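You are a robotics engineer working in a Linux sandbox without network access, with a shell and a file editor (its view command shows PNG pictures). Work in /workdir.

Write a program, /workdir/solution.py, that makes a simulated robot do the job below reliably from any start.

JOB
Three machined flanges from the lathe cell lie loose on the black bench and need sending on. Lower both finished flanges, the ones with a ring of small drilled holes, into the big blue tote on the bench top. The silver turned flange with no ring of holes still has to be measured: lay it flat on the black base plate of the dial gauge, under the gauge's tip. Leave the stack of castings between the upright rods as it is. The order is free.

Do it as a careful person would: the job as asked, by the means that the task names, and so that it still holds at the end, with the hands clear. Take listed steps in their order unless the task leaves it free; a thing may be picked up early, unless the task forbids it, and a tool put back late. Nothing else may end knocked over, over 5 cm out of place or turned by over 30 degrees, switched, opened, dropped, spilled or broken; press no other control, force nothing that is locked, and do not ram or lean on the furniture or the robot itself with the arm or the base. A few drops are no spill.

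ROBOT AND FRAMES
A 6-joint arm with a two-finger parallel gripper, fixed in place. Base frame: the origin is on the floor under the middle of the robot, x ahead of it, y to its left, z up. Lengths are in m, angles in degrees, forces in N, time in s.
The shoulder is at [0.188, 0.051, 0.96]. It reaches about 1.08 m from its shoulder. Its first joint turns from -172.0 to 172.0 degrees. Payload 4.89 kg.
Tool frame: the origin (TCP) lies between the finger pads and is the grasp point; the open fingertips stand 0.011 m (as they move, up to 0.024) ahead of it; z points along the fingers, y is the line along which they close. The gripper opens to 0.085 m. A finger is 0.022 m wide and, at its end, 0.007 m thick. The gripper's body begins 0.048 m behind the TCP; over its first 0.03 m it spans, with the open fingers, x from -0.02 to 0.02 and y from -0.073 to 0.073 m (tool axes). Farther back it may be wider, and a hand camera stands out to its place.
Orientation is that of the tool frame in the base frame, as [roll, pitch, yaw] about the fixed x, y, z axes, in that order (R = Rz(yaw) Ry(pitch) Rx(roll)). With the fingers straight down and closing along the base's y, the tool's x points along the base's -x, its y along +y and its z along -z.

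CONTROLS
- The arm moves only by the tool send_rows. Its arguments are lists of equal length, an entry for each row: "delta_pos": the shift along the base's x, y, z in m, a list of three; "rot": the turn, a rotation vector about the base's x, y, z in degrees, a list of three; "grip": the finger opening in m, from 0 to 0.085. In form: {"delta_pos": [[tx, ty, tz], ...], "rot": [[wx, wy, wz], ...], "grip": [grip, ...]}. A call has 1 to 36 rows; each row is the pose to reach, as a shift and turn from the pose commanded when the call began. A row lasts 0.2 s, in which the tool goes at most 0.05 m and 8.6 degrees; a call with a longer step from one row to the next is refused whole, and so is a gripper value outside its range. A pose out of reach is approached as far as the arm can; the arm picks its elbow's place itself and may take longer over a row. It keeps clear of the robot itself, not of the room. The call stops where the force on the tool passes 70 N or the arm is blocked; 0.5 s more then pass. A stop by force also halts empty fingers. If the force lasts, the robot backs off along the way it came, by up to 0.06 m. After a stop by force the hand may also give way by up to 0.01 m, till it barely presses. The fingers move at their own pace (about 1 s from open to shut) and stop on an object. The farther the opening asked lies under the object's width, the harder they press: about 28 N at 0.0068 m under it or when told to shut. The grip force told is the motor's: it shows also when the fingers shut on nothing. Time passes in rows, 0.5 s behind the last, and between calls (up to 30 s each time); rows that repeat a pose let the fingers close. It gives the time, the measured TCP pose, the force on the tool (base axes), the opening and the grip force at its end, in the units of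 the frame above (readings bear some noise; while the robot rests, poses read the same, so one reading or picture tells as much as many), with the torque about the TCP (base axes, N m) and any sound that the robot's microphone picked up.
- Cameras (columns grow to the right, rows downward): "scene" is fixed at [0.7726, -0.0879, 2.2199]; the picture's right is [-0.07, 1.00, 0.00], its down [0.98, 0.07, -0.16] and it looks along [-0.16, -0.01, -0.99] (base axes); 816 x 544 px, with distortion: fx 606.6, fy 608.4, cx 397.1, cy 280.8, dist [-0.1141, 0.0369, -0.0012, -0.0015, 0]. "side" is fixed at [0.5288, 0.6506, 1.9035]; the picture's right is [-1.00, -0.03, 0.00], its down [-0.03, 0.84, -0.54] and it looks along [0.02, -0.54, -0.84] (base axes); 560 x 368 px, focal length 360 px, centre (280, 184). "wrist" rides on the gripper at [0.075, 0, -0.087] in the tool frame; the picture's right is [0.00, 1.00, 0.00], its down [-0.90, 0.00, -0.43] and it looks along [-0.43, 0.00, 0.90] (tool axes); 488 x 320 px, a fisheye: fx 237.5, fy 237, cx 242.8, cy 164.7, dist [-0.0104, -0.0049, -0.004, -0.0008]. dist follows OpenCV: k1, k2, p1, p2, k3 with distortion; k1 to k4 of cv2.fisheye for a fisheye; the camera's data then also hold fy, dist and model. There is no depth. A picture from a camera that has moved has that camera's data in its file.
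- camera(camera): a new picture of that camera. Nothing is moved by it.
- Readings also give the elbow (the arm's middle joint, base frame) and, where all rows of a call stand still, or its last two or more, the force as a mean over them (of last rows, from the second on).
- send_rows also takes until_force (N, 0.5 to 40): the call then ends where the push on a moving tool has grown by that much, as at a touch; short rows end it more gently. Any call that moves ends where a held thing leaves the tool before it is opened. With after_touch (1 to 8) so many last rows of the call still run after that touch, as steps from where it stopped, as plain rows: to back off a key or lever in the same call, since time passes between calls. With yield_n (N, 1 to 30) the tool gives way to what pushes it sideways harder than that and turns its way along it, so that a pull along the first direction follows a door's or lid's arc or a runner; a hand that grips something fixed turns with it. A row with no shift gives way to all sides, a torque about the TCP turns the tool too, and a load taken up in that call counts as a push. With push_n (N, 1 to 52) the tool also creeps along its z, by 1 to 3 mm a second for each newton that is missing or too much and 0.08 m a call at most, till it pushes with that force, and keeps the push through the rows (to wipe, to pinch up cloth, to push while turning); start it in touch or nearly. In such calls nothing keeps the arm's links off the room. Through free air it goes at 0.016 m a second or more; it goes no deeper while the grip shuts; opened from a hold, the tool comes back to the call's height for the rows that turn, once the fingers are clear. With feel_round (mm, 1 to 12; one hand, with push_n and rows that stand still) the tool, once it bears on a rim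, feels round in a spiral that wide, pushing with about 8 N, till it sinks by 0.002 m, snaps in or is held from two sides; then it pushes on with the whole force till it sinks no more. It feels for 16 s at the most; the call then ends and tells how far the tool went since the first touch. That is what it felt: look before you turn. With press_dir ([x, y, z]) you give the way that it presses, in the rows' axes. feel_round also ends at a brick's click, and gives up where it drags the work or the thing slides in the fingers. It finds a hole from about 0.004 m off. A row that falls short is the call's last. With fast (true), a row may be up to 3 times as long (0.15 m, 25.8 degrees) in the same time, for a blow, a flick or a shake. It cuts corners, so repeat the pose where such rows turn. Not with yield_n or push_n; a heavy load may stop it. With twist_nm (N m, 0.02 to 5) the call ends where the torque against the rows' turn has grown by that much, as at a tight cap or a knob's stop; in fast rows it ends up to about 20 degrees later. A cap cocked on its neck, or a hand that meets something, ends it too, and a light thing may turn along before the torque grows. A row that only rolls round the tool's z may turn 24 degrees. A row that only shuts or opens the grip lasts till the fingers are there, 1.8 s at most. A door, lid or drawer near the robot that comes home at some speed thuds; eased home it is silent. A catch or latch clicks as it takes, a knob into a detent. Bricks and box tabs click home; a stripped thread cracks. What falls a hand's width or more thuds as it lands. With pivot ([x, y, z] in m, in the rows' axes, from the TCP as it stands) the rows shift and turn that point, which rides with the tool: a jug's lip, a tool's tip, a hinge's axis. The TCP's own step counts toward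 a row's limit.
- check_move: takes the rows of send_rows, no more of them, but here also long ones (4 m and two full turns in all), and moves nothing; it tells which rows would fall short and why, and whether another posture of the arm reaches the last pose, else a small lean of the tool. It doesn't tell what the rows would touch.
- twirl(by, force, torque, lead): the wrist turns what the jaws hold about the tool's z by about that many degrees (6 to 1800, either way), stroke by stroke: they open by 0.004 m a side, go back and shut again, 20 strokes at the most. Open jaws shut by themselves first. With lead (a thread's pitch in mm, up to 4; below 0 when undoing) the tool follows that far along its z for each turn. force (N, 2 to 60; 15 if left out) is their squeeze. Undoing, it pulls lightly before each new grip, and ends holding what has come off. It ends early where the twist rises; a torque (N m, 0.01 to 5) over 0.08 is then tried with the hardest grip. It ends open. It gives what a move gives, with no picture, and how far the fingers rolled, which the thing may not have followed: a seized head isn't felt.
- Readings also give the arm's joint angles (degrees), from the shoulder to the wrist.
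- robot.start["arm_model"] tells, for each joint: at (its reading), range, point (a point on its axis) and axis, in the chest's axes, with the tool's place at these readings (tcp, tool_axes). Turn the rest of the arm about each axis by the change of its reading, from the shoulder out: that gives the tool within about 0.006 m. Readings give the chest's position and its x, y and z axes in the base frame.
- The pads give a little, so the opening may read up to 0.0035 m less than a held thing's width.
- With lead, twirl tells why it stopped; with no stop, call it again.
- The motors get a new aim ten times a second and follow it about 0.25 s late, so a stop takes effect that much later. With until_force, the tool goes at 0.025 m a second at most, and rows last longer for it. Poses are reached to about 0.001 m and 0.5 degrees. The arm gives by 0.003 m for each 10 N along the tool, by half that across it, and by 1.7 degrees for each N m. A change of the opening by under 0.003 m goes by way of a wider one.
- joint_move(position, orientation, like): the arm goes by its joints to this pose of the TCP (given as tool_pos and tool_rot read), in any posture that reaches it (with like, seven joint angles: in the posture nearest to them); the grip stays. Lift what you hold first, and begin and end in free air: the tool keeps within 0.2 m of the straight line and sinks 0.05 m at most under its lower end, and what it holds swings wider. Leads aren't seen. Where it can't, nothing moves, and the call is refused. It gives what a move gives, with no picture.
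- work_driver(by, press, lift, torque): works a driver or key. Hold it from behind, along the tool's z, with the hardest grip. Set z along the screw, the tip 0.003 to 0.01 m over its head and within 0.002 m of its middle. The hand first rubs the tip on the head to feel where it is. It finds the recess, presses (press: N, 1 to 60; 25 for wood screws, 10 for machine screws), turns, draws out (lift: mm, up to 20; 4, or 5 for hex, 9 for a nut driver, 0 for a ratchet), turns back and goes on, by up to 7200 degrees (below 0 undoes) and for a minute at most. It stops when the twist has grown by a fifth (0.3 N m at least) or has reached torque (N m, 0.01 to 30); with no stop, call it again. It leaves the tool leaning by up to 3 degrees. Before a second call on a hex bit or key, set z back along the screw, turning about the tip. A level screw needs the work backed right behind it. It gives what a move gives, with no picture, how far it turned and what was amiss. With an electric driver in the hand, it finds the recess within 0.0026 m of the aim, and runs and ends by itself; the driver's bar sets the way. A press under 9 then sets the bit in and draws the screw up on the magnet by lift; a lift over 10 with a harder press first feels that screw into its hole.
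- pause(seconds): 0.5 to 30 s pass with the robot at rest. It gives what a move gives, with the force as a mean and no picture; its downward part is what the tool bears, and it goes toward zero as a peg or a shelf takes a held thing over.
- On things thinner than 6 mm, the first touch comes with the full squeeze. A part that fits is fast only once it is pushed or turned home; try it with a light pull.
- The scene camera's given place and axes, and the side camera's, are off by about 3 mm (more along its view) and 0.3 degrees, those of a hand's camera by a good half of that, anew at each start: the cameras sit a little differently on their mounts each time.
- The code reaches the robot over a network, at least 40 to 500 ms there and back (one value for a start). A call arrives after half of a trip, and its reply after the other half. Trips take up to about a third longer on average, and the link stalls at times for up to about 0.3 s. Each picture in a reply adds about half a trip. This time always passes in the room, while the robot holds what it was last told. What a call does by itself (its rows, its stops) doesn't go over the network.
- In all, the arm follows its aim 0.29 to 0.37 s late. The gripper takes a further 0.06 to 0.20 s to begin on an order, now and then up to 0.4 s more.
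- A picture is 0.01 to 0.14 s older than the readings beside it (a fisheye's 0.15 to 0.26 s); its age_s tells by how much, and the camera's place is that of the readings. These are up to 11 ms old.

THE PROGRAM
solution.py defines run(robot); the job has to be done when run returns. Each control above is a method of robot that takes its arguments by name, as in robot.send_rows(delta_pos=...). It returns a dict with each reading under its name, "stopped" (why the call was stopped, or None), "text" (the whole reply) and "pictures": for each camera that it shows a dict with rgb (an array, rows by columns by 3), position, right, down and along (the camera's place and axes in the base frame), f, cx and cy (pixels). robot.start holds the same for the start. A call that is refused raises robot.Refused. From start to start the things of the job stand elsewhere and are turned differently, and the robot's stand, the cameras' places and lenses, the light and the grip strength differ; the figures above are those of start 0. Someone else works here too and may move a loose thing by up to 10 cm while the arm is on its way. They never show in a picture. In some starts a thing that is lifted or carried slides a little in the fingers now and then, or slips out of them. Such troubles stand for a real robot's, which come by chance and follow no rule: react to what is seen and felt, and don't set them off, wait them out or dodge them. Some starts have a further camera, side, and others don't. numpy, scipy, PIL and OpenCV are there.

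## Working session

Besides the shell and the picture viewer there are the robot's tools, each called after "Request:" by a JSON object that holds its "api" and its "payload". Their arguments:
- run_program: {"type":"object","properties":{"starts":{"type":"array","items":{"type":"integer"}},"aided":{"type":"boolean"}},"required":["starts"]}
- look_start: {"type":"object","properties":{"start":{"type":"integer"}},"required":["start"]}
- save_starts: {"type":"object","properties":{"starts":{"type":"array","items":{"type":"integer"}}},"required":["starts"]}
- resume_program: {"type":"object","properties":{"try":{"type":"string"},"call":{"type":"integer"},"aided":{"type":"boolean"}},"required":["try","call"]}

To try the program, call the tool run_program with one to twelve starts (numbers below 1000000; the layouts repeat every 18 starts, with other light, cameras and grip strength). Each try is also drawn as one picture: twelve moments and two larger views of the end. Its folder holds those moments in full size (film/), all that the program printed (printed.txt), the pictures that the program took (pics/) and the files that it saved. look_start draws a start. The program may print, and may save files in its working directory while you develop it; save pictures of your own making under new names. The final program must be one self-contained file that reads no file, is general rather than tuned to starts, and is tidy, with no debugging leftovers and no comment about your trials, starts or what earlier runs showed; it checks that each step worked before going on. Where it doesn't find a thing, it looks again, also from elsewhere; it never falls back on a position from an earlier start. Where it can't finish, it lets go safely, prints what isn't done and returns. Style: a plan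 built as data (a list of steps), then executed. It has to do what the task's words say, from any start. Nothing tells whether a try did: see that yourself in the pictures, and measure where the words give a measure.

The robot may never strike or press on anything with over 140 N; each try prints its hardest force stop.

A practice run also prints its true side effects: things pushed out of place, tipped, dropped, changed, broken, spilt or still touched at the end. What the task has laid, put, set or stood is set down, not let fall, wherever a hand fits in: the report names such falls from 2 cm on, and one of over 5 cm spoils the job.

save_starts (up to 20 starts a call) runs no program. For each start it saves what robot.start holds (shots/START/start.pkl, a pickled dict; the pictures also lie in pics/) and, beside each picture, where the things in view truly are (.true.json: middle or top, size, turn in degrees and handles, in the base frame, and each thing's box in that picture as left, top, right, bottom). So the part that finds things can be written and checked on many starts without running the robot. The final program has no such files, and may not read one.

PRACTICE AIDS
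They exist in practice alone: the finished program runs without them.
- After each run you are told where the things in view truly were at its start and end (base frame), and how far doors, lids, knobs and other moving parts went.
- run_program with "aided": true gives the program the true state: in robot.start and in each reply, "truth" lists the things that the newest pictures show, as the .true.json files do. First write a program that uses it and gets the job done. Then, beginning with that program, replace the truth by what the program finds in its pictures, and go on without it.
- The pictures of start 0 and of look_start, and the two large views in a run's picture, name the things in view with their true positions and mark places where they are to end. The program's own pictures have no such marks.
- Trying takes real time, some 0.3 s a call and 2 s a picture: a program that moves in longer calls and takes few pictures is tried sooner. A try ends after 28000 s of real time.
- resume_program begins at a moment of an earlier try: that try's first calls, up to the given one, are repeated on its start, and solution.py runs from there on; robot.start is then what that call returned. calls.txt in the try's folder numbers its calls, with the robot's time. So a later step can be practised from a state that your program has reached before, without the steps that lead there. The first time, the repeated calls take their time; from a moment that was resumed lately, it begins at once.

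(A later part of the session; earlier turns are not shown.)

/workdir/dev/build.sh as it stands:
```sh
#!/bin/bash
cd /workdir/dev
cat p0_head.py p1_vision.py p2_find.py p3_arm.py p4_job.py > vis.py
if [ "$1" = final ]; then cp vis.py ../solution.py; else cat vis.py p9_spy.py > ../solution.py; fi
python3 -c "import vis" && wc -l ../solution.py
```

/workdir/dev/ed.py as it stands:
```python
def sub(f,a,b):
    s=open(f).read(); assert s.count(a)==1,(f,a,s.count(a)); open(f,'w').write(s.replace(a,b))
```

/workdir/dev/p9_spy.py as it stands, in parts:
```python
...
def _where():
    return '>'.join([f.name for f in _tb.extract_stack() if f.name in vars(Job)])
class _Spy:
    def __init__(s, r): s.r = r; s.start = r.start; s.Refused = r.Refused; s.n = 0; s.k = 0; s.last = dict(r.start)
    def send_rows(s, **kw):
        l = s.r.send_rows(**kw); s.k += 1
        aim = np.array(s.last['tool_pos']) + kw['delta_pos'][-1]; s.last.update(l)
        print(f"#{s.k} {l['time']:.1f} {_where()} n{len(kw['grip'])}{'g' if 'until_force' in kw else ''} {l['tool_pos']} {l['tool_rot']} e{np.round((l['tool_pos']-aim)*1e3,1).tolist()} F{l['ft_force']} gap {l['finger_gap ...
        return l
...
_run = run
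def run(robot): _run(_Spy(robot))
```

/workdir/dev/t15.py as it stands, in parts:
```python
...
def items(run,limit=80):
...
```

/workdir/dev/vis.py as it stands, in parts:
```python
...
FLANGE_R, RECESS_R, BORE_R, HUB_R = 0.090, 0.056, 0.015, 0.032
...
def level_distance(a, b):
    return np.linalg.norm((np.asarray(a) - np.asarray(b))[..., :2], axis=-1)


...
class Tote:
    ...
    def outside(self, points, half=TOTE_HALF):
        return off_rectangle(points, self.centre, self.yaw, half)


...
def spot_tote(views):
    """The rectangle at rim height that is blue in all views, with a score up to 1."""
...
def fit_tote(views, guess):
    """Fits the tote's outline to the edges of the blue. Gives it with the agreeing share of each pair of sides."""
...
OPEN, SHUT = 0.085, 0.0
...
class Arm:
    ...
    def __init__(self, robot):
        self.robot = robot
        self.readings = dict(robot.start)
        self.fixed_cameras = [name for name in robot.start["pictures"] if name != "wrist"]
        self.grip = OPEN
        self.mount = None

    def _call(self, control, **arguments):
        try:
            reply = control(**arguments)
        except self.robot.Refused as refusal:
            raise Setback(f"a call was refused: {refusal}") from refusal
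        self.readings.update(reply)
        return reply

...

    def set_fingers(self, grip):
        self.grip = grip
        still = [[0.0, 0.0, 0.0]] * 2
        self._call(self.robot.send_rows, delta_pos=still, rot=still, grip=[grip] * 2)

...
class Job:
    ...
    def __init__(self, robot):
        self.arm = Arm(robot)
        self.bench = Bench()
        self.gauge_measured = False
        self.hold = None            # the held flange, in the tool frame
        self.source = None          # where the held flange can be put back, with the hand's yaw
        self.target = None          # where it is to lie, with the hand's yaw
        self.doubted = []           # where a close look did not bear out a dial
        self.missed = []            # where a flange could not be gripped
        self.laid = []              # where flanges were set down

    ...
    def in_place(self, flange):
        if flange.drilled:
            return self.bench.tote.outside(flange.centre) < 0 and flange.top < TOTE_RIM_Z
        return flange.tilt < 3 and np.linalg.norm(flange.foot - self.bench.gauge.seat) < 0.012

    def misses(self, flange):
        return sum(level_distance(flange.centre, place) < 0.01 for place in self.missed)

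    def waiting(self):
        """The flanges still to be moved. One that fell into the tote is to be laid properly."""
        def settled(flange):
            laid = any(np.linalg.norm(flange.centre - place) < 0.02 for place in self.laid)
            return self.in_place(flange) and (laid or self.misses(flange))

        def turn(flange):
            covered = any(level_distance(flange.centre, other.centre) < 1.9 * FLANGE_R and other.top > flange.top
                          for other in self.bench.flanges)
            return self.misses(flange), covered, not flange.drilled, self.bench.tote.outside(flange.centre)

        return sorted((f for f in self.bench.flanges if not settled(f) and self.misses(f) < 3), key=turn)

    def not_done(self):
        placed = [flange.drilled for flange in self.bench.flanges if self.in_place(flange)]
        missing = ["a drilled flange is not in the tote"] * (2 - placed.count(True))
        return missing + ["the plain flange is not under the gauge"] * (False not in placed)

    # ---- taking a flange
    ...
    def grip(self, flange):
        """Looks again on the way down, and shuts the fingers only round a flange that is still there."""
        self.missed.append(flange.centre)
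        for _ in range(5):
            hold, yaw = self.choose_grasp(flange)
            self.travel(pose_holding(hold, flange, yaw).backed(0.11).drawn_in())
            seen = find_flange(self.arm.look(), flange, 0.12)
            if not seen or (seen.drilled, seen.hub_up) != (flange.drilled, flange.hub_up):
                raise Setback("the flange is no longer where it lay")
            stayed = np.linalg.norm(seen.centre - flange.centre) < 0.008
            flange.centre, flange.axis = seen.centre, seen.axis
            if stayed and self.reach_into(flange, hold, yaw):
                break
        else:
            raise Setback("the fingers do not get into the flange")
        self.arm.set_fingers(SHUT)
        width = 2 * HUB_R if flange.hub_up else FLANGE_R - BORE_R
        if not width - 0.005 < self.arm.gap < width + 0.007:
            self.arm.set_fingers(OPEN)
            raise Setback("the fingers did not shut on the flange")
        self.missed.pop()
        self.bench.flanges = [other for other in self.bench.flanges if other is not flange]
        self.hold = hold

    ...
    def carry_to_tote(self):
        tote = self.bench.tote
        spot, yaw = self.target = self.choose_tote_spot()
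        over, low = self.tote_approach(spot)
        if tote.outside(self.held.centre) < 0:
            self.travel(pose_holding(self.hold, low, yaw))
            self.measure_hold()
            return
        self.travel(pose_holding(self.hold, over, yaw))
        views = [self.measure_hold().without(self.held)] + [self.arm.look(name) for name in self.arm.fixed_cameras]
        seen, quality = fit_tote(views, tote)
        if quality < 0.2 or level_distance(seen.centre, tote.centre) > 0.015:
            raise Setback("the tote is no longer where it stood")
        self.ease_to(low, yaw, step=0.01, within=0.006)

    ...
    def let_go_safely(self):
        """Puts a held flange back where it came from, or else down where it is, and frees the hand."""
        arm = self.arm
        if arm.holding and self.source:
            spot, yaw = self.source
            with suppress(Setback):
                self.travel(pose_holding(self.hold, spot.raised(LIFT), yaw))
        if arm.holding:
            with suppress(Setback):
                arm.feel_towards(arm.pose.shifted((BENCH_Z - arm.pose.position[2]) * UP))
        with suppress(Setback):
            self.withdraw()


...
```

Request:
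{"api": "resume_program", "payload": {"try": "009_start134", "call": 81}}

```text
start 134: the program ran to its end; ended at 3003 s after 1159 calls; force stops 0; side effects: none; picture: runs/010_start134/film.png
truly, at the start (base frame, m): drilled flange middle [0.58, -0.135, 0.866], turned -90.0 degrees; finished parts box middle [0.624, 0.278, 0.94], turned -167.0 degrees; drilled flange middle [0.58, -0.32, 0.866], turned -90.0 degrees; turned flange middle [0.518, -0.581, 0.866], turned -93.0 degrees; gauge table top [0.875, -0.15, 0.89], turned -90.0 degrees
truly, at the end (base frame, m): drilled flange middle [0.547, 0.221, 0.87], turned -80.0 degrees; finished parts box middle [0.624, 0.278, 0.94], turned -167.0 degrees; drilled flange middle [0.757, -0.191, 0.889], turned 21.0 degrees; turned flange middle [0.518, -0.581, 0.866], turned -93.0 degrees; gauge table top [0.875, -0.15, 0.89], turned -90.0 degrees; dial gauge middle [0.905, -0.15, 0.98], turned -90.0 degrees; gauge plunger middle [0.947, -0.15, 1.052], slid to -0.0 (shut 0.0, open 0.018); cast flange middle [0.909, -0.465, 0.959], turned 90.0 degrees; cast flange middle [0.91, -0.465, 0.933], turned 44.0 degrees; cast flange middle [0.91, -0.466, 0.985], turned 157.0 degrees; cast flange middle [0.909, -0.465, 1.011], turned -136.0 degrees; cast flange middle [0.909, -0.466, 0.907], turned -23.0 degrees; cast flange middle [0.91, -0.465, 1.037], turned -90.0 degrees; cast flange middle [0.911, -0.465, 0.881], turned -90.0 degrees; cast flange middle [0.91, -0.466, 1.063], turned -23.0 degrees; cast flange middle [0.91, -0.465, 1.089], turned 44.0 degrees
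truly, parts that move: gauge plunger slides from 0 (shut) to 18 (open) mm: -0 at the start, -0 to -0 on the way, -0 at the end; gauge needle turns from -5 (shut) to 660 (open) degrees: -0 at the start, -0 to -0 on the way, -0 at the end
nge into the tote: the tote is no longer where it stood.
Could not carry a drilled flange into the tote: the flange slipped out of the fingers.
Could not carry a drilled flange into the tote: the tote is no longer where it stood.
Could not carry a drilled flange into the tote: the flange slipped out of the fingers.
Could not carry a drilled flange into the tote: the flange slipped out of the fingers.
Could not lift a drilled flange: the flange slipped out of the fingers.
Could not carry a drilled flange into the tote: the tote is no longer where it stood.
Could not carry a drilled flange into the tote: the tote is no longer where it stood.
Could not lift a drilled flange: a move fell short: stopped in row 8: the held thing left the tool; the commanded pose is now the measured one.
Could not carry a drilled flange into the tote: the tote is no longer where it stood.
Could not carry a drilled flange into the tote: the tote is no longer where it stood.
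Could not carry a drilled flange into the tote: the tote is no longer where it stood.
Could not carry a drilled flange into the tote: the tote is no longer where it stood.
Could not carry a drilled flange into the tote: the tote is no longer where it stood.
Could not carry a drilled flange into the tote: the tote is no longer where it stood.
Could not carry a drilled flange into the tote: the tote is no longer where it stood.
Could not carry a drilled flange into the tote: the tote is no longer where it stood.
Could not carry a drilled flange into the tote: the tote is no longer where it stood.
Could not carry a drilled flange into the tote: the tote is no longer where it stood.
Could not carry a drilled flange into the tote: the tote is no longer where it stood.
Could not carry a drilled flange into the tote: the tote is no longer where it stood.
Could not lift a drilled flange: the flange slipped out of the fingers.
Could not carry a drilled flange into the tote: the tote is no longer where it stood.
Could not carry a drilled flange into the tote: the tote is no longer where it stood.
Could not carry a drilled flange into the tote: the tote is no longer where it stood.
Could not carry a drilled flange into the tote: the tote is no longer where it stood.
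Could not carry a drilled flange into the tote: the tote is no longer where it stood.
Could not carry a drilled flange into the tote: the tote is no longer where it stood.
Not done: a drilled flange is not in the tote; the plain flange is not under the gauge.
```

```bash
cd /workdir/runs/010_start134; n=$(grep -n "waiting ->" log.txt | head -1 | cut -d: -f1); sed -n "$((n-14)),$((n+42))p" log.txt | cut -c1-190; grep -B1 "SETBACK the tote" log.txt | grep fit_tote | head -8
```

```text
#21 pic 8 wrist survey>find_flanges>look_at>look_from 
    fit_flange -> (F([606.6, -180.4, 882.7] t0.7), 0.992) [0.0s]
    fit_flange -> (F([606.5, -180.6, 882.6] t0.0), 0.992) [0.0s]
    hole_evidence -> 1.000 [0.0s]
#22 230.9 survey>find_flanges>look_at>look_from>travel n20 [0.5701, 0.2381, 1.0918] [-179.7, -0.1, 39.4] e[-1.0, 1.0, 0.3] F[0.3, -0.2, 0.6] gap 0.0853 0.1 
#23 pic 9 wrist survey>find_flanges>look_at>look_from 
    fit_flange -> (F([548.3, 219.7, 885.6] t0.1), 1.000) [0.0s]
    fit_flange -> (F([548.3, 219.7, 885.6] t0.0), 1.000) [0.0s]
    hole_evidence -> 1.000 [0.0s]
#24 237.0 survey>find_flanges>look_at>look_from>travel n25 [0.5016, -0.5593, 1.091] [179.8, 0.0, 128.0] e[2.0, -1.0, -0.8] F[0.1, 0.3, -0.7] gap 0.0853 0.0 
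#25 pic 10 wrist survey>find_flanges>look_at>look_from 
    fit_flange -> (F([518.3, -581.3, 882.5] t0.8), 0.933) [0.0s]
    fit_flange -> (F([518.3, -581.5, 883.1] t0.0), 0.954) [0.0s]
    hole_evidence -> 0.020 [0.0s]
    waiting -> (F([548.3, 219.7, 885.6] t0.0 D), F([606.5, -180.6, 882.6] t0.0 D), F([518.3, -581.5, 883.1] t0.0)) [0.0s]
    choose_grasp -> (F([0.0, -49.7, -15.0] t180.0 D), -50.158) [0.1s]
#26 243.4 grip>travel n26 [0.585, 0.2523, 1.0907] [-179.8, 0.1, 129.8] e[-1.4, 0.8, -0.3] F[0.0, -0.1, 0.5] gap 0.0853 0.1 
#27 245.8 grip>travel n8 [0.5876, 0.2514, 0.9807] [-179.8, 0.1, 129.8] e[1.2, -0.1, 0.1] F[1.1, 0.9, 0.1] gap 0.0853 0.2 
#28 pic 11 wrist grip 
    fit_flange -> (F([548.7, 220.3, 885.1] t0.7 D), 0.995) [0.0s]
    fit_flange -> (F([548.6, 220.3, 885.5] t0.0 D), 0.995) [0.0s]
    hole_evidence -> 1.000 [0.0s]
#29 248.3 grip>reach_into n7 [0.5856, 0.2524, 0.9087] [179.7, -0.1, 129.8] e[-1.2, 0.3, 0.2] F[0.0, -0.2, 0.0] gap 0.0853 0.0 
#30 pic 12 wrist grip>reach_into 
    fit_flange -> (F([548.8, 220.5, 885.7] t0.0 D), 0.872) [0.0s]
#31 250.4 grip>reach_into n6 [0.5864, 0.252, 0.9039] [179.7, -0.1, 129.8] e[-0.6, -0.3, -0.8] F[-0.5, -0.8, 0.3] gap 0.0853 0.1 
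#32 253.6 grip>reach_into n12g [0.5875, 0.2514, 0.8704] [-179.8, 0.1, 129.8] e[0.5, -0.9, -0.3] F[-0.3, 0.3, -0.8] gap 0.0853 0.1 
#33 pic 13 wrist grip>reach_into 
    fit_flange -> (F([549.0, 220.6, 885.9] t0.0 D), 0.807) [0.0s]
#34 256.0 grip n2 [0.5872, 0.2517, 0.8708] [-179.7, 0.1, 130.0] e[-0.3, 0.3, 0.4] F[0.2, -0.4, -0.4] gap 0.0781 44.5 
#35 258.4 lift n8 [0.5874, 0.2528, 0.9247] [-179.7, 0.1, 130.0] e[0.2, 1.1, -1.1] F[0.2, 0.1, -6.1] gap 0.0781 44.3 
#36 pic 14 wrist lift>measure_hold 
    fit_flange -> (F([549.3, 221.2, 940.0] t0.1 D), 0.786) [0.0s]
    hold [0.2, -49.6, -15.1] [-0.1, -0.2]
    choose_tote_spot -> (F([548.7, 220.9, 886.0] t0.0), -60.040) [0.3s]
#37 261.0 carry_to_tote>travel n7 [0.6308, 0.2723, 0.9267] [-179.8, 0.5, 120.1] e[1.0, -1.0, 1.0] F[0.4, 0.8, -6.6] gap 0.0781 44.7 
#38 pic 15 wrist carry_to_tote>measure_hold 
    fit_flange -> (F([587.8, 247.9, 941.7] t0.4 D), 0.796) [0.0s]
    hold [0.3, -49.5, -14.8] [-0.1, -0.2]
#39 265.0 bring_over_spot>ease_to n15g [0.5912, 0.2476, 0.9162] [-179.5, 0.0, 120.1] e[-0.5, 2.3, 0.2] F[0.4, 0.2, -7.1] gap 0.0781 44.2 
#40 pic 16 wrist bring_over_spot>ease_to>measure_hold 
    fit_flange -> (F([548.4, 223.1, 931.2] t0.3 D), 0.726) [0.0s]
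    hold [0.3, -49.5, -14.6] [-0.3, -0.3]
#41 267.1 bring_over_spot>ease_to n6g [0.592, 0.2435, 0.9159] [180.0, 0.0, 119.6] e[0.4, -1.7, -0.3] F[-0.1, 0.0, -6.0] gap 0.0781 43.6 
#42 pic 17 wrist bring_over_spot>ease_to>measure_hold 
    fit_flange -> (F([549.2, 219.5, 930.6] t0.4 D), 0.738) [0.1s]
    hold [0.2, -49.0, -14.7] [-0.2, -0.3]
#43 272.9 set_down n31g [0.5908, 0.2446, 0.8768] [-179.3, 0.2, 120.1] e[-0.4, -0.4, 11.8] F[0.3, 0.3, -6.2] gap 0.0778 42.6 stopped in row 25: the force on the tool changed by as much as was
#44 pic 18 wrist set_down>measure_hold 
    fit_flange -> (F([547.8, 220.3, 886.7] t1.4 D), 0.787) [0.0s]
    hold [0.5, -49.5, -9.3] [0.6, -1.9]
#45 274.8 release>withdraw n2 [0.5907, 0.2446, 0.8764] [-179.7, 0.4, 120.1] e[-0.1, 0.0, -0.4] F[-0.4, -0.1, 0.0] gap 0.0853 0.2 
#46 277.5 release>withdraw n10 [0.59, 0.2448, 0.9359] [-179.7, 0.4, 120.1] e[-0.8, -0.3, -0.5] F[0.6, 0.4, -0.3] gap 0.0853 0.0 
#47 pic 19 wrist release 
    fit_flange -> (F([548.3, 220.0, 885.5] t0.3 D), 0.977) [0.0s]
    fit_flange -> (F([548.3, 219.9, 885.7] t0.0 D), 0.972) [0.0s]
    hole_evidence -> 1.000 [0.0s]
    fit_tote -> (T([625.0, 276.7] 13.1), 0.000) [0.0s]
    fit_tote -> (T([625.3, 276.7] 13.1), 0.000) [0.0s]
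    fit_tote -> (T([625.4, 276.8] 13.1), 0.000) [0.0s]
    fit_tote -> (T([625.3, 276.6] 12.6), 0.000) [0.0s]
    fit_tote -> (T([625.3, 276.6] 13.1), 0.000) [0.0s]
    fit_tote -> (T([625.3, 276.7] 13.1), 0.000) [0.0s]
    fit_tote -> (T([625.3, 276.8] 13.1), 0.000) [0.0s]
    fit_tote -> (T([624.8, 276.8] 13.2), 0.000) [0.0s]
```

View /workdir/runs/010_start134/film.png

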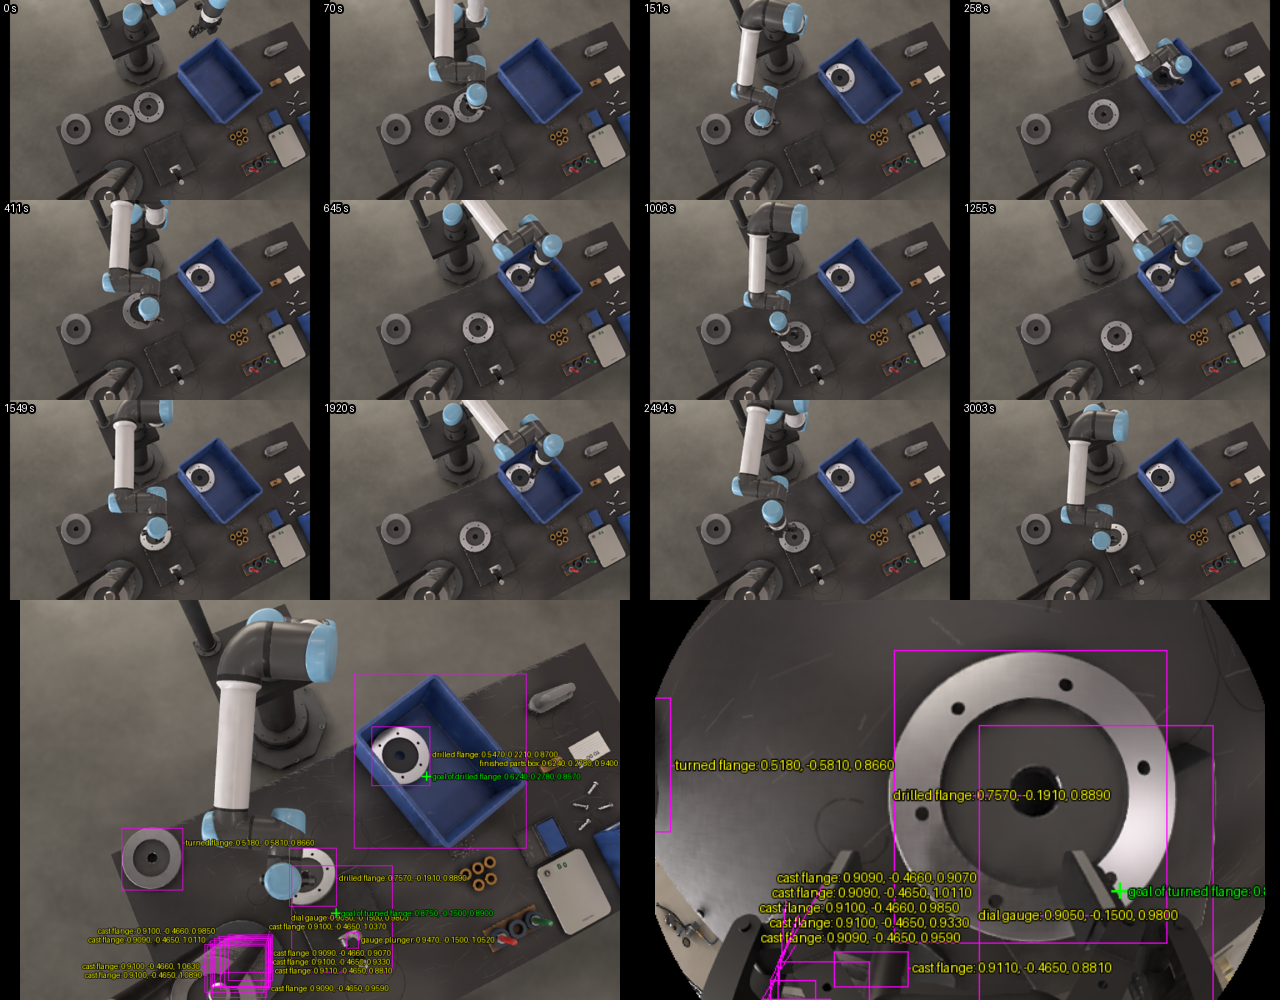

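```bash
cd /workdir/runs; grep -c " scene " 010_start134/log.txt; for d in 008* 009*; do grep -A1 -E "pic [0-9]+ (scene|side) carry" $d/log.txt | grep fit_tote | sed 's/.*), //; s/).*//' | tr '\n' ' '; done; echo; grep "waiting ->" 010_start134/log.txt | sed 's/, F(\[518.*//' | cut -c16-70 | awk 'NR>8' | uniq | head -24; n=$(grep -n "SETBACK a move fell" 010_start134/log.txt | head -1 | cut -d: -f1); sed -n "$((n-3)),$((n+5))p" 010_start134/log.txt | cut -c1-200
```

```text
0
0.933 0.800 1.400 1.317 1.117 1.183 1.383 1.367 1.067 1.167 0.867 1.183 1.233 1.033 0.983 0.983 1.100 1.150 0.700 0.717 0.983 0.950 0.917 1.100 1.217 1.050 1.050 1.083 0.950 0.967 1.150 1.117 1.400 1.400 1.117 1.133 1.050 1.167 0.783 0.800 0.817 0.533 0.900 0.833 0.900 0.917 1.100 
(F([751.9, -170.9, 889.3] t15.4 D)
(F([746.9, -171.5, 889.2] t13.8 D)
(F([751.9, -173.3, 889.5] t15.4 D)
(F([752.1, -163.7, 889.1] t15.3 D)
(F([749.2, -165.9, 902.9] t30.4 D)
(F([752.0, -169.8, 889.0] t15.6 D)
(F([748.3, -170.1, 902.5] t30.1 D)
(F([748.1, -169.3, 902.6] t30.3 D)
(F([749.5, -169.1, 903.0] t30.4 D)
(F([761.0, -172.2, 908.5] t34.3 D)
(F([751.7, -172.9, 889.6] t15.4 D)
(F([754.2, -176.1, 904.9] t31.8 D)
(F([751.6, -179.2, 889.0] t15.1 D)
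(F([748.2, -180.2, 902.6] t30.2 D)
(F([748.2, -182.3, 902.5] t29.8 D)
(F([749.9, -184.8, 888.6] t15.2 D)
(F([751.3, -177.8, 889.5] t15.1 D)
(F([754.3, -181.6, 905.3] t32.0 D)
(F([748.8, -180.3, 902.8] t30.0 D)
(F([747.8, -185.6, 902.8] t30.1 D)
(F([751.9, -188.7, 888.6] t12.3 D)
(F([748.8, -192.1, 902.9] t30.1 D)
    fit_flange -> (F([752.4, -172.4, 889.9] t15.0 D), 0.944) [0.0s]
#432 1199.5 grip n2 [0.7334, -0.2176, 0.8716] [173.7, 13.6, 154.8] e[-2.2, 0.2, 0.2] F[-5.4, -1.0, 0.5] gap 0.078 44.3 
#433 1201.8 lift n8 [0.7359, -0.2175, 0.9262] [173.6, 13.8, 154.3] e[2.5, 0.1, -0.4] F[0.2, 0.0, -0.1] gap 0.0105 1.1 stopped in row 8: the held thing left the tool; the commanded pose is 
SETBACK a move fell short: stopped in row 8: the held thing left the tool; the commanded pose is now the measured one
#434 1203.8 let_go_safely n21g [0.7361, -0.2175, 0.91] [173.6, 13.8, 154.3] e[0.2, 0.0, 60.0] F[0.3, 0.4, 0.0] gap 0.0 25.7 stopped in row 7: the force on the tool changed by as much as was aske
SETBACK the flange slipped out of the fingers
#435 1206.4 let_go_safely>withdraw n9 [0.7209, -0.2178, 0.9691] [173.7, 13.8, 154.3] e[0.5, -0.4, 1.2] F[0.2, 0.3, -0.8] gap 0.0 26.0 
#436 1208.8 let_go_safely>withdraw n2 [0.7209, -0.2178, 0.9687] [173.7, 13.8, 154.3] e[0.0, 0.0, -0.4] F[0.1, 0.2, -0.4] gap 0.0854 0.2 
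#437 1212.1 survey>look_from>travel n13 [0.7217, -0.2184, 1.2512] [173.7, 13.8, 154.3] e[0.8, -0.6, 1.2] F[0.2, 0.3, 0.5] gap 0.0854 0.0 
```

```bash
cd /workdir/dev; cat > e8.py <<'EOF'
from ed import sub
f='p3_arm.py'
sub(f,'''    def set_fingers(self, grip):
''','''    def settle(self):
        """Lets the fingers come to rest."""
        self._call(self.robot.pause, seconds=1.0)

    def set_fingers(self, grip):
''')
sub(f,'''[name for name in robot.start["pictures"] if name != "wrist"]''','''["scene"] + ["side"] * ("side" in robot.start["pictures"])''')
f='p4_job.py'
sub(f,'''        arm = self.arm
        if arm.holding and self.source:''','''        arm = self.arm
        arm.settle()
        if arm.holding and self.source:''')
sub(f,'''        seen, quality = fit_tote(views, tote)
        if quality < 0.2 or level_distance(seen.centre, tote.centre) > 0.015:
''','''        seen, quality = max(fit_tote(views, tote), fit_tote(views, spot_tote(views)[1]), key=lambda fit: fit[1])
        if quality > 0.25 and level_distance(seen.centre, tote.centre) > 0.015:
''')
sub(f,'''        self.missed = []            # where a flange could not be gripped
''','''        self.tried = []             # where the hand went for a flange
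        self.missed = []            # where it could not grip it
''')
sub(f,'''    def misses(self, flange):
        return sum(level_distance(flange.centre, place) < 0.01 for place in self.missed)

''','')
s=open(f).read()
a=s.index('    def waiting(self)'); b=s.index('    def not_done')
s=s[:a]+'''    def waiting(self):
        """The flanges still to be moved, in their order. One that fell into the tote is to be laid properly."""
        def count(places, flange):
            return sum(level_distance(flange.centre, place) < 0.015 for place in places)

        def finished(flange):
            misses = count(self.missed, flange)
            return misses >= 3 or (self.in_place(flange) and misses + count(self.laid, flange) > 0)

        def turn(flange):
            covered = any(level_distance(flange.centre, other.centre) < 1.9 * FLANGE_R and other.top > flange.top
                          for other in self.bench.flanges)
            return (count(self.missed, flange), covered, count(self.tried, flange) // 3,
                    not flange.drilled, self.bench.tote.outside(flange.centre))

        return sorted((flange for flange in self.bench.flanges if not finished(flange)), key=turn)

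'''+s[b:]
open(f,'w').write(s)
sub(f,'''        self.missed.append(flange.centre)
''','''        self.tried.append(flange.centre)
        self.missed.append(flange.centre)
''')
f='p9_spy.py'
sub(f,'''    def send_rows(s, **kw):
        l = s.r.send_rows(**kw); s.k += 1
''','''    def pause(s, **kw):
        l = s.r.pause(**kw); s.k += 1; s.last.update(l); return l
    def send_rows(s, **kw):
        w = _where(); n = len(kw['grip'])
        if _DROPS[0] and ('carry_to' in w or 'bring_over' in w or 'slide_under' in w) and kw['grip'][0] == SHUT and s.last['finger_gap'] > 0.03 and _rng.random() < (0.5 if n > 11 and 'travel' in w else 0.12):
            _DROPS[0] -= 1; k = int(_rng.integers(1, max(2, n - 3)))
            kw = {key: v[:k + 4] for key, v in kw.items() if isinstance(v, list)}; kw['grip'] = [SHUT] * k + [OPEN] * (len(kw['grip']) - k)
            l = s.r.send_rows(**kw); z = [[0, 0, 0]]
            l = s.r.send_rows(delta_pos=z * 3, rot=z * 3, grip=[OPEN] * 3); l = s.r.send_rows(delta_pos=z, rot=z, grip=[SHUT]); s.k += 2
            print('TEST DROP', w, l['tool_pos'], l['finger_gap'], file=_log); l['stopped'] = 'test drop'; l['text'] = ''
        else:
            l = s.r.send_rows(**kw)
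        s.k += 1
''')
sub(f,'''def run(robot): _run(_Spy(robot))''','''_DROPS = [TESTDROPS]
def run(robot):
    global _rng
    _rng = np.random.default_rng(int(np.asarray(next(iter(robot.start['pictures'].values()))['rgb']).sum()) if robot.start.get('pictures') else 1)
    _run(_Spy(robot))''')
sub('build.sh','else cat vis.py p9_spy.py > ../solution.py; fi','else cat vis.py p9_spy.py | sed "s/TESTDROPS/${1:-0}/" > ../solution.py; fi')
EOF
python3 e8.py && ./build.sh 4; cat > lg.sh <<'EOF'
#!/bin/bash
# short story of a try
for d in "$@"; do echo "== $d"; grep -E "TEST DROP|SETBACK|waiting ->" /workdir/runs/$d/log.txt | sed 's/ \[[0-9.]*s\]//; s/    waiting -> /W/; s/\.[0-9]\+//g; s/SETBACK/S/; s/TEST DROP/DROP/' | grep -v "S the flange slipped" | cut -c1-130 | uniq | head -${N:-24}; done
EOF
chmod +x lg.sh
```

```text
1284 ../solution.py
```

Request:
{"api": "run_program", "payload": {"starts": [200,201,202,203,204,205]}}

```text
start 200: the program ran to its end; ended at 369 s after 165 calls; force stops 0; side effects: none; picture: runs/011_start200/film.png
truly, at the start (base frame, m): drilled flange middle [0.529, -0.049, 0.866], turned -3.0 degrees; finished parts box middle [0.654, 0.283, 0.94], turned 82.0 degrees; drilled flange middle [0.58, -0.27, 0.866], turned -90.0 degrees; turned flange middle [0.545, -0.519, 0.866], turned 65.0 degrees; gauge table top [0.875, -0.1, 0.89], turned -90.0 degrees
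truly, at the end (base frame, m): drilled flange middle [0.604, 0.204, 0.87], turned -23.0 degrees; finished parts box middle [0.654, 0.283, 0.94], turned 82.0 degrees; drilled flange middle [0.702, 0.363, 0.87], turned 20.0 degrees; turned flange middle [0.874, -0.102, 0.906], turned 64.0 degrees; gauge table top [0.875, -0.1, 0.89], turned -90.0 degrees; gauge plunger middle [0.947, -0.1, 1.054], slid to 0.002 (shut 0.0, open 0.018); gauge needle middle [0.933, -0.109, 1.021], turned to 71.0 degrees (shut -5.0, open 660.0); dial gauge middle [0.905, -0.1, 0.98], turned -90.0 degrees; cast flange middle [0.91, -0.415, 1.089], turned 44.0 degrees; cast flange middle [0.91, -0.416, 1.063], turned -23.0 degrees; cast flange middle [0.91, -0.415, 1.115], turned 90.0 degrees; cast flange middle [0.91, -0.415, 1.037], turned -90.0 degrees; cast flange middle [0.91, -0.416, 1.141], turned 157.0 degrees; cast flange middle [0.91, -0.415, 1.011], turned -136.0 degrees; cast flange middle [0.91, -0.415, 1.167], turned -136.0 degrees; cast flange middle [0.911, -0.416, 0.985], turned 157.0 degrees
truly, parts that move: gauge plunger slides from 0 (shut) to 18 (open) mm: -0 at the start, -0 to 3.9 on the way, 2 at the end; gauge needle turns from -5 (shut) to 660 (open) degrees: -0 at the start, -0 to 71 on the way, 71 at the end
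Could not carry a drilled flange into the tote: the flange slipped out of the fingers.
Done.

start 201: the program ran to its end; ended at 461 s after 207 calls; force stops 0; side effects: none; picture: runs/011_start201/film.png
truly, at the start (base frame, m): drilled flange middle [0.63, -0.135, 0.866], turned -90.0 degrees; finished parts box middle [0.7, 0.3, 0.94], turned -139.0 degrees; drilled flange middle [0.716, -0.357, 0.866], turned 13.0 degrees; turned flange middle [0.59, -0.62, 0.866], turned -101.0 degrees; gauge table top [0.925, -0.15, 0.89], turned -90.0 degrees
truly, at the end (base frame, m): drilled flange middle [0.658, 0.215, 0.87], turned -85.0 degrees; finished parts box middle [0.7, 0.3, 0.94], turned -139.0 degrees; drilled flange middle [0.742, 0.385, 0.87], turned 162.0 degrees; turned flange middle [0.927, -0.153, 0.906], turned -101.0 degrees; gauge table top [0.925, -0.15, 0.89], turned -90.0 degrees; gauge plunger middle [0.997, -0.15, 1.054], slid to 0.002 (shut 0.0, open 0.018); gauge needle middle [0.983, -0.159, 1.021], turned to 71.0 degrees (shut -5.0, open 660.0); dial gauge middle [0.955, -0.15, 0.98], turned -90.0 degrees; cast flange middle [0.96, -0.465, 1.089], turned 44.0 degrees; cast flange middle [0.96, -0.466, 1.063], turned -23.0 degrees; cast flange middle [0.96, -0.465, 1.115], turned 90.0 degrees; cast flange middle [0.96, -0.465, 1.037], turned -90.0 degrees; cast flange middle [0.96, -0.466, 1.141], turned 157.0 degrees; cast flange middle [0.959, -0.465, 1.011], turned -136.0 degrees; cast flange middle [0.96, -0.465, 1.167], turned -136.0 degrees; cast flange middle [0.96, -0.466, 0.985], turned 157.0 degrees
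truly, parts that move: gauge plunger slides from 0 (shut) to 18 (open) mm: -0 at the start, -0 to 5.1 on the way, 2 at the end; gauge needle turns from -5 (shut) to 660 (open) degrees: -0 at the start, -0 to 71 on the way, 71 at the end; parts scale tare button slides from 0 (shut) to 2 (open) mm: -0 at the start, -0 to -0 on the way, -0 at the end
Could not carry a drilled flange into the tote: the flange slipped out of the fingers.
Could not slide the plain flange under the tip: the flange slipped out of the fingers.
Done.

start 202: the program ran to its end; ended at 972 s after 417 calls; force stops 0; side effects: none; picture: runs/011_start202/film.png
truly, at the start (base frame, m): drilled flange middle [0.551, -0.135, 0.866], turned 0.0 degrees; finished parts box middle [0.691, 0.153, 0.94], turned 175.0 degrees; drilled flange middle [0.58, -0.332, 0.866], turned -3.0 degrees; turned flange middle [0.659, -0.603, 0.866], turned 96.0 degrees; gauge table top [0.875, -0.15, 0.89], turned -90.0 degrees
truly, at the end (base frame, m): drilled flange middle [0.602, 0.123, 0.87], turned -10.0 degrees; finished parts box middle [0.691, 0.153, 0.94], turned 175.0 degrees; drilled flange middle [0.781, 0.182, 0.87], turned 105.0 degrees; turned flange middle [0.874, -0.15, 0.906], turned 176.0 degrees; gauge table top [0.875, -0.15, 0.89], turned -90.0 degrees; gauge plunger middle [0.947, -0.15, 1.054], slid to 0.002 (shut 0.0, open 0.018); gauge needle middle [0.933, -0.159, 1.021], turned to 71.0 degrees (shut -5.0, open 660.0); dial gauge middle [0.905, -0.15, 0.98], turned -90.0 degrees; cast flange middle [0.91, -0.465, 1.089], turned 44.0 degrees; cast flange middle [0.91, -0.465, 1.115], turned 90.0 degrees; cast flange middle [0.91, -0.466, 1.063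], turned -23.0 degrees; cast flange middle [0.91, -0.465, 1.037], turned -90.0 degrees; cast flange middle [0.91, -0.466, 1.141], turned 157.0 degrees; cast flange middle [0.909, -0.465, 1.011], turned -136.0 degrees; cast flange middle [0.91, -0.465, 1.167], turned -136.0 degrees; cast flange middle [0.91, -0.466, 0.985], turned 157.0 degrees
truly, parts that move: gauge plunger slides from 0 (shut) to 18 (open) mm: -0 at the start, -0 to 3.7 on the way, 2 at the end; gauge needle turns from -5 (shut) to 660 (open) degrees: -0 at the start, -0 to 71 on the way, 71 at the end; parts scale tare button slides from 0 (shut) to 2 (open) mm: -0 at the start, -0 to -0 on the way, -0 at the end
Could not carry a drilled flange into the tote: the flange slipped out of the fingers.
Could not slide the plain flange under the tip: the flange is not properly in the fingers.
Could not lift the plain flange: the flange slipped out of the fingers.
Could not carry the plain flange to the gauge: the flange slipped out of the fingers.
Could not slide the plain flange under the tip: a move fell short: test drop.
Could not slide the plain flange under the tip: something is in the flange's way.
Done.

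start 203: the program ran to its end; ended at 952 s after 427 calls; force stops 0; side effects: none; picture: runs/011_start203/film.png
truly, at the start (base frame, m): drilled flange middle [0.53, -0.185, 0.866], turned -90.0 degrees; finished parts box middle [0.561, 0.279, 0.94], turned 11.0 degrees; drilled flange middle [0.528, -0.38, 0.866], turned -2.0 degrees; turned flange middle [0.531, -0.657, 0.866], turned -81.0 degrees; gauge table top [0.825, -0.2, 0.89], turned -90.0 degrees
truly, at the end (base frame, m): drilled flange middle [0.483, 0.227, 0.87], turned -114.0 degrees; finished parts box middle [0.56, 0.279, 0.94], turned 11.0 degrees; drilled flange middle [0.638, 0.33, 0.87], turned 138.0 degrees; turned flange middle [0.825, -0.202, 0.906], turned -83.0 degrees; gauge table top [0.825, -0.2, 0.89], turned -90.0 degrees; bronze bush middle [0.9, 0.233, 0.864], turned -70.0 degrees
truly, parts that move: gauge plunger slides from 0 (shut) to 18 (open) mm: -0 at the start, -0 to 5.6 on the way, 2 at the end; gauge needle turns from -5 (shut) to 660 (open) degrees: -0 at the start, -0 to 71 on the way, 71 at the end; parts scale tare button slides from 0 (shut) to 2 (open) mm: -0 at the start, -0 to -0 on the way, -0 at the end
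Could not carry a drilled flange into the tote: the flange slipped out of the fingers.
Could not bring a drilled flange over its spot: the flange slipped out of the fingers.
Could not lift a drilled flange: the flange slipped out of the fingers.
Could not carry a drilled flange into the tote: the flange slipped out of the fingers.
Could not lift a drilled flange: the flange slipped out of the fingers.
Could not carry a drilled flange into the tote: the flange slipped out of the fingers.
Could not carry a drilled flange into the tote: the flange slipped out of the fingers.
Could not carry the plain flange to the gauge: the flange slipped out of the fingers.
Done.

start 204: the program ran to its end; ended at 655 s after 293 calls; force stops 0; side effects: none; picture: runs/011_start204/film.png
truly, at the start (base frame, m): drilled flange middle [0.63, -0.185, 0.866], turned -90.0 degrees; finished parts box middle [0.681, 0.142, 0.94], turned 16.0 degrees; drilled flange middle [0.647, -0.423, 0.866], turned 26.0 degrees; turned flange middle [0.684, -0.68, 0.866], turned -168.0 degrees; gauge table top [0.925, -0.2, 0.89], turned -90.0 degrees
truly, at the end (base frame, m): drilled flange middle [0.776, 0.13, 0.87], turned 117.0 degrees; finished parts box middle [0.681, 0.142, 0.94], turned 16.0 degrees; drilled flange middle [0.589, 0.152, 0.87], turned 22.0 degrees; turned flange middle [0.928, -0.202, 0.906], turned -172.0 degrees; gauge table top [0.925, -0.2, 0.89], turned -90.0 degrees; bronze bush middle [1.0, 0.191, 0.864], turned -50.0 degrees; bronze bush middle [1.0, 0.233, 0.864], turned -70.0 degrees; bronze bush middle [1.0, 0.275, 0.864], turned -90.0 degrees; bronze bush middle [1.045, 0.213, 0.864], turned -10.0 degrees; bronze bush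 middle [1.045, 0.255, 0.864], turned -30.0 degrees; gauge plunger middle [0.997, -0.2, 1.054], slid to 0.002 (shut 0.0, open 0.018); dial gauge middle [0.955, -0.2, 0.98], turned -90.0 degrees
truly, parts that move: gauge plunger slides from 0 (shut) to 18 (open) mm: -0 at the start, -0 to 4.6 on the way, 2 at the end; gauge needle turns from -5 (shut) to 660 (open) degrees: -0 at the start, -0 to 71 on the way, 71 at the end; parts scale tare button slides from 0 (shut) to 2 (open) mm: -0 at the start, -0 to -0 on the way, -0 at the end
Could not carry a drilled flange into the tote: the flange slipped out of the fingers.
Could not carry a drilled flange into the tote: the flange slipped out of the fingers.
Could not carry a drilled flange into the tote: the flange slipped out of the fingers.
Could not carry a drilled flange into the tote: the flange slipped out of the fingers.
Done.

start 205: the program ran to its end; ended at 620 s after 244 calls; force stops 0; side effects: none; picture: runs/011_start205/film.png
truly, at the start (base frame, m): drilled flange middle [0.58, -0.135, 0.866], turned -90.0 degrees; finished parts box middle [0.62, 0.332, 0.94], turned 70.0 degrees; drilled flange middle [0.536, -0.371, 0.866], turned -105.0 degrees; turned flange middle [0.555, -0.609, 0.866], turned 100.0 degrees; gauge table top [0.875, -0.15, 0.89], turned -90.0 degrees
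truly, at the end (base frame, m): drilled flange middle [0.685, 0.401, 0.87], turned -65.0 degrees; finished parts box middle [0.62, 0.331, 0.94], turned 70.0 degrees; drilled flange middle [0.556, 0.263, 0.87], turned -141.0 degrees; turned flange middle [0.876, -0.151, 0.906], turned 106.0 degrees; gauge table top [0.875, -0.15, 0.89], turned -90.0 degrees; gauge plunger middle [0.947, -0.15, 1.054], slid to 0.002 (shut 0.0, open 0.018); gauge needle middle [0.933, -0.159, 1.021], turned to 71.0 degrees (shut -5.0, open 660.0); dial gauge middle [0.905, -0.15, 0.98], turned -90.0 degrees; cast flange middle [0.91, -0.465, 1.089], turned 44.0 degrees; cast flange middle [0.91, -0.465, 1.115], turned 90.0 degrees; cast flange middle [0.91, -0.466, 1.063], turned -23.0 degrees; cast flange middle [0.91, -0.465, 1.037], turned -90.0 degrees; cast flange middle [0.91, -0.466, 1.141], turned 157.0 degrees; cast flange middle [0.909, -0.465, 1.011], turned -136.0 degrees; cast flange middle [0.91, -0.465, 1.167], turned -136.0 degrees; cast flange middle [0.91, -0.466, 0.985], turned 157.0 degrees
truly, parts that move: gauge plunger slides from 0 (shut) to 18 (open) mm: -0 at the start, -0 to 5.4 on the way, 2 at the end; parts scale tare button slides from 0 (shut) to 2 (open) mm: -0 at the start, -0 to -0 on the way, -0 at the end; gauge needle turns from -5 (shut) to 660 (open) degrees: 71 at the start, 71 to 71 on the way, 71 at the end
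Could not carry a drilled flange into the tote: the flange slipped out of the fingers.
Could not carry the plain flange to the gauge: the flange slipped out of the fingers.
Could not carry the plain flange to the gauge: the flange slipped out of the fingers.
Done.
```

```bash
cd /workdir/dev; ./lg.sh 011_start20{2,3,4,5}
```

```text
== 011_start202
W(F([549, -135, 882] t0 D), F([578, -332, 882] t0 D), F([657, -602, 883] t0))
DROP carry_to_tote>travel [0, -0, 1] 0
W(F([557, -153, 882] t0 D), F([578, -332, 882] t0 D), F([657, -602, 883] t0))
DROP slide_under_tip>ease_to [0, -0, 0] 0
S the flange is not properly in the fingers
W(F([746, -169, 902] t29))
W(F([745, -152, 888] t13))
DROP carry_to_gauge>travel [0, -0, 0] 0
W(F([741, -152, 888] t12))
DROP slide_under_tip>ease_to [0, -0, 0] 0
S a move fell short: test drop
W(F([750, -147, 889] t14))
S something is in the flange's way
W(F([752, -148, 905] t31))
W()
== 011_start203
W(F([529, -185, 882] t0 D), F([527, -380, 883] t0 D), F([530, -656, 883] t0))
DROP carry_to_tote>travel [0, 0, 1] 0
W(F([541, 242, 885] t0 D), F([527, -380, 883] t0 D), F([530, -657, 883] t0))
DROP bring_over_spot>ease_to [0, 0, 0] 0
W(F([510, 245, 885] t0 D), F([527, -380, 882] t0 D), F([530, -657, 883] t0))
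W(F([505, 248, 885] t0 D), F([527, -380, 882] t0 D), F([530, -657, 883] t0))
W(F([616, -350, 882] t0 D), F([530, -657, 883] t0))
W(F([616, -348, 882] t0 D), F([530, -656, 883] t0))
DROP carry_to_tote>travel [0, -0, 1] 0
W(F([660, -396, 882] t0 D), F([530, -656, 883] t0))
DROP carry_to_tote>travel [0, -0, 1] 0
W(F([650, -377, 882] t0 D), F([530, -657, 883] t0))
W(F([523, -654, 883] t0))
W()
== 011_start204
W(F([629, -185, 882] t0 D), F([646, -422, 882] t0 D), F([682, -679, 883] t0))
DROP carry_to_tote>travel [0, 0, 1] 0
W(F([707, -164, 881] t0 D U), F([646, -422, 882] t0 D), F([683, -679, 883] t0))
DROP carry_to_tote>travel [0, -0, 1] 0
W(F([674, -150, 882] t0 D), F([682, -678, 883] t0))
DROP carry_to_tote>travel [0, 0, 1] 0
W(F([657, 95, 885] t0 D), F([683, -679, 883] t0))
DROP carry_to_tote>travel [0, 0, 0] 0
W(F([636, 141, 884] t0 D), F([683, -679, 883] t0))
W()
== 011_start205
W(F([579, -135, 882] t0 D), F([535, -371, 882] t0 D), F([554, -609, 883] t0))
DROP carry_to_tote>travel [0, 0, 1] 0
W(F([652, 325, 885] t0 D), F([535, -371, 882] t0 D), F([554, -608, 883] t0))
DROP carry_to_gauge>travel [0, -0, 0] 0
W(F([537, -606, 883] t0))
DROP carry_to_gauge>travel [0, -0, 0] 0
W(F([564, -491, 883] t0))
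W()
```

```bash
cd /workdir/runs; grep -E " U\)" 011_start204/log.txt | cut -c1-100 | tail -14; grep -E "gap 0.06" 011_start204/log.txt | head -2 | cut -c1-160;  n=$(grep -n "SETBACK something" 011_start202/log.txt | head -1 | cut -d: -f1); sed -n "$((n-34)),$((n+8))p" 011_start202/log.txt | grep -v " pic " | cut -c1-175
```

```text
    fit_flange -> (F([729.0, 137.9, 1105.4] t0.4 D U), 0.958) [0.0s]
    fit_flange -> (F([728.9, 134.4, 940.2] t0.5 D U), 0.860) [0.0s]
    fit_flange -> (F([774.8, 131.5, 930.9] t0.4 D U), 0.715) [0.1s]
    fit_flange -> (F([775.6, 130.0, 885.4] t0.3 D U), 0.762) [0.0s]
    fit_flange -> (F([775.2, 130.1, 884.4] t0.5 D U), 0.855) [0.0s]
    fit_flange -> (F([775.3, 129.9, 884.6] t0.0 D U), 0.873) [0.0s]
    fit_flange -> (F([775.5, 130.7, 883.2] t0.5 U), 0.992) [0.0s]
    fit_flange -> (F([775.5, 130.5, 883.1] t0.0 U), 0.983) [0.0s]
    fit_flange -> (F([776.6, 130.1, 883.8] t0.4 U), 0.863) [0.0s]
    fit_flange -> (F([776.7, 130.0, 883.5] t0.0 U), 0.858) [0.0s]
    fit_flange -> (F([776.4, 130.2, 883.2] t0.3 U), 0.887) [0.0s]
    fit_flange -> (F([776.4, 130.0, 883.4] t0.0 U), 0.887) [0.0s]
    fit_flange -> (F([777.0, 130.5, 882.9] t0.2 U), 0.988) [0.0s]
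    fit_flange -> (F([777.0, 130.4, 882.9] t0.0 U), 0.988) [0.0s]
#83 185.7 grip n2 [0.7084, -0.1649, 0.8784] [-179.8, 0.0, 134.4] e[0.5, 0.1, 0.0] F[-1.2, 0.1, 1.0] gap 0.0635 30.3 
#84 188.0 lift n8 [0.7082, -0.1649, 0.9333] [-179.7, 0.0, 134.4] e[-0.2, 0.0, -0.1] F[-1.1, -0.3, -7.9] gap 0.0635 29.8 
    hold [0.5, 50.9, -14.2] [-0.1, 0.1]
#314 741.8 slide_under_tip>ease_to n25g [0.7892, -0.1519, 0.936] [-171.1, 0.0, 90.5] e[1.3, -0.1, 0.5] F[0.0, 0.0, -6.7] gap 0.0781 28.6 
    fit_flange -> (F([841.5, -150.9, 942.3] t8.9), 0.901) [0.0s]
    hold [0.5, 50.7, -14.3] [0.0, -0.0]
#316 744.7 slide_under_tip>ease_to n8g [0.7879, -0.1516, 0.9239] [-171.1, 0.0, 90.5] e[-0.2, 0.2, -0.5] F[1.2, 1.1, -6.6] gap 0.0781 29.1 
    fit_flange -> (F([840.2, -150.7, 930.0] t8.9), 0.896) [0.0s]
    hold [0.5, 50.8, -14.2] [-0.0, -0.0]
#318 748.1 slide_under_tip>ease_to n14g [0.8172, -0.1509, 0.9252] [-171.5, 0.0, 90.5] e[-10.9, 0.4, 0.6] F[0.3, 0.2, -4.8] gap 0.0778 27.5 stopped in row 11: the force on the 
#319 750.1 slide_under_tip>ease_to n6 [0.8122, -0.1516, 0.9254] [-171.3, 0.0, 90.5] e[-0.1, -0.6, 0.4] F[0.0, 1.3, -3.6] gap 0.0778 27.5 
    fit_flange -> (F([863.8, -150.9, 927.8] t10.3), 0.891) [0.0s]
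    hold [0.2, 50.6, -10.2] [-0.2, 1.6]
#321 751.8 slide_under_tip>ease_to n9g [0.8126, -0.1515, 0.9255] [-171.2, 0.0, 90.5] e[-16.3, -0.4, -1.6] F[-0.9, -0.9, -4.3] gap 0.0778 27.6 stopped in row 2: the force on th
#322 753.9 slide_under_tip>ease_to n6 [0.8118, -0.1506, 0.9251] [-171.3, 0.1, 90.3] e[-0.4, 1.0, -0.3] F[-0.4, -1.1, -2.3] gap 0.0778 27.5 
    fit_flange -> (F([863.2, -150.0, 927.7] t10.4), 0.884) [0.0s]
    hold [0.3, 50.4, -10.3] [-0.3, 1.7]
#324 755.8 slide_under_tip>ease_to n9g [0.8126, -0.1505, 0.9253] [-171.4, 0.1, 90.5] e[-16.5, 0.7, -1.5] F[0.6, 0.0, -6.0] gap 0.0778 27.1 stopped in row 3: the force on the t
#325 757.8 slide_under_tip>ease_to n6 [0.8133, -0.1516, 0.9255] [-171.2, 0.1, 90.5] e[1.5, -1.0, 0.4] F[0.3, 0.4, -4.6] gap 0.0778 27.4 
    fit_flange -> (F([865.0, -150.9, 928.0] t10.5), 0.884) [0.0s]
    hold [0.2, 50.7, -10.4] [-0.2, 1.7]
#327 759.5 slide_under_tip>ease_to n9g [0.8137, -0.1518, 0.9256] [-171.2, 0.1, 90.5] e[-15.1, -0.7, -1.2] F[-0.2, -0.6, -4.6] gap 0.0778 26.9 stopped in row 2: the force on th
#328 761.6 slide_under_tip>ease_to n6 [0.8119, -0.1523, 0.9251] [-171.4, 0.2, 90.4] e[-1.4, -0.7, -0.4] F[-0.4, -0.4, -3.0] gap 0.0778 27.4 
    fit_flange -> (F([863.5, -151.7, 927.8] t10.2), 0.890) [0.0s]
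    hold [0.3, 50.6, -10.3] [-0.3, 1.6]
#330 763.4 slide_under_tip>ease_to n9g [0.8118, -0.152, 0.9251] [-171.4, 0.2, 90.5] e[-17.1, -0.9, -1.7] F[-1.2, 0.8, -5.2] gap 0.0778 27.4 stopped in row 3: the force on the 
#331 765.5 slide_under_tip>ease_to n6 [0.8125, -0.1522, 0.9246] [-171.7, 0.2, 90.5] e[0.6, 0.1, -0.5] F[-0.1, -1.0, -3.3] gap 0.0778 27.4 
    fit_flange -> (F([864.3, -151.6, 927.7] t10.0), 0.884) [0.0s]
    hold [0.2, 50.9, -10.5] [-0.2, 1.7]
SETBACK something is in the flange's way
#334 769.9 let_go_safely>travel n6 [0.8122, -0.1521, 0.9323] [-171.2, 0.2, 90.5] e[-0.3, 0.1, -0.4] F[0.2, -0.7, -6.6] gap 0.0778 27.0 
#335 773.9 let_go_safely>travel n16 [0.7406, -0.1922, 0.9316] [178.1, 0.0, 156.8] e[0.3, 0.0, -1.1] F[0.0, 0.3, -6.3] gap 0.0778 27.0 
#336 776.3 let_go_safely n22g [0.7407, -0.1917, 0.9106] [178.0, 0.2, 156.8] e[0.1, 0.5, 60.6] F[-0.3, -1.1, -4.4] gap 0.0778 26.9 stopped in row 8: the force on the tool chang
#337 777.8 let_go_safely>withdraw n2 [0.7407, -0.1905, 0.9107] [177.9, 0.2, 156.9] e[0.0, 1.2, 0.1] F[-0.5, 0.9, 0.0] gap 0.0852 0.0 
#338 780.6 let_go_safely>withdraw n10 [0.7397, -0.1941, 0.9717] [177.9, 0.2, 156.8] e[0.1, -1.7, 1.0] F[0.3, -0.5, 0.7] gap 0.0852 0.1 
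#339 783.9 survey>look_from>travel n12 [0.7392, -0.1937, 1.2495] [178.1, 0.0, 156.8] e[-0.5, 0.4, -0.5] F[0.0, -0.3, 0.3] gap 0.0852 0.0 
#340 788.4 survey>look_from>travel n18 [0.5022, 0.2489, 1.2508] [-179.8, 15.0, -179.7] e[2.2, -1.1, 0.8] F[0.5, -0.1, 0.5] gap 0.0852 0.0 
```

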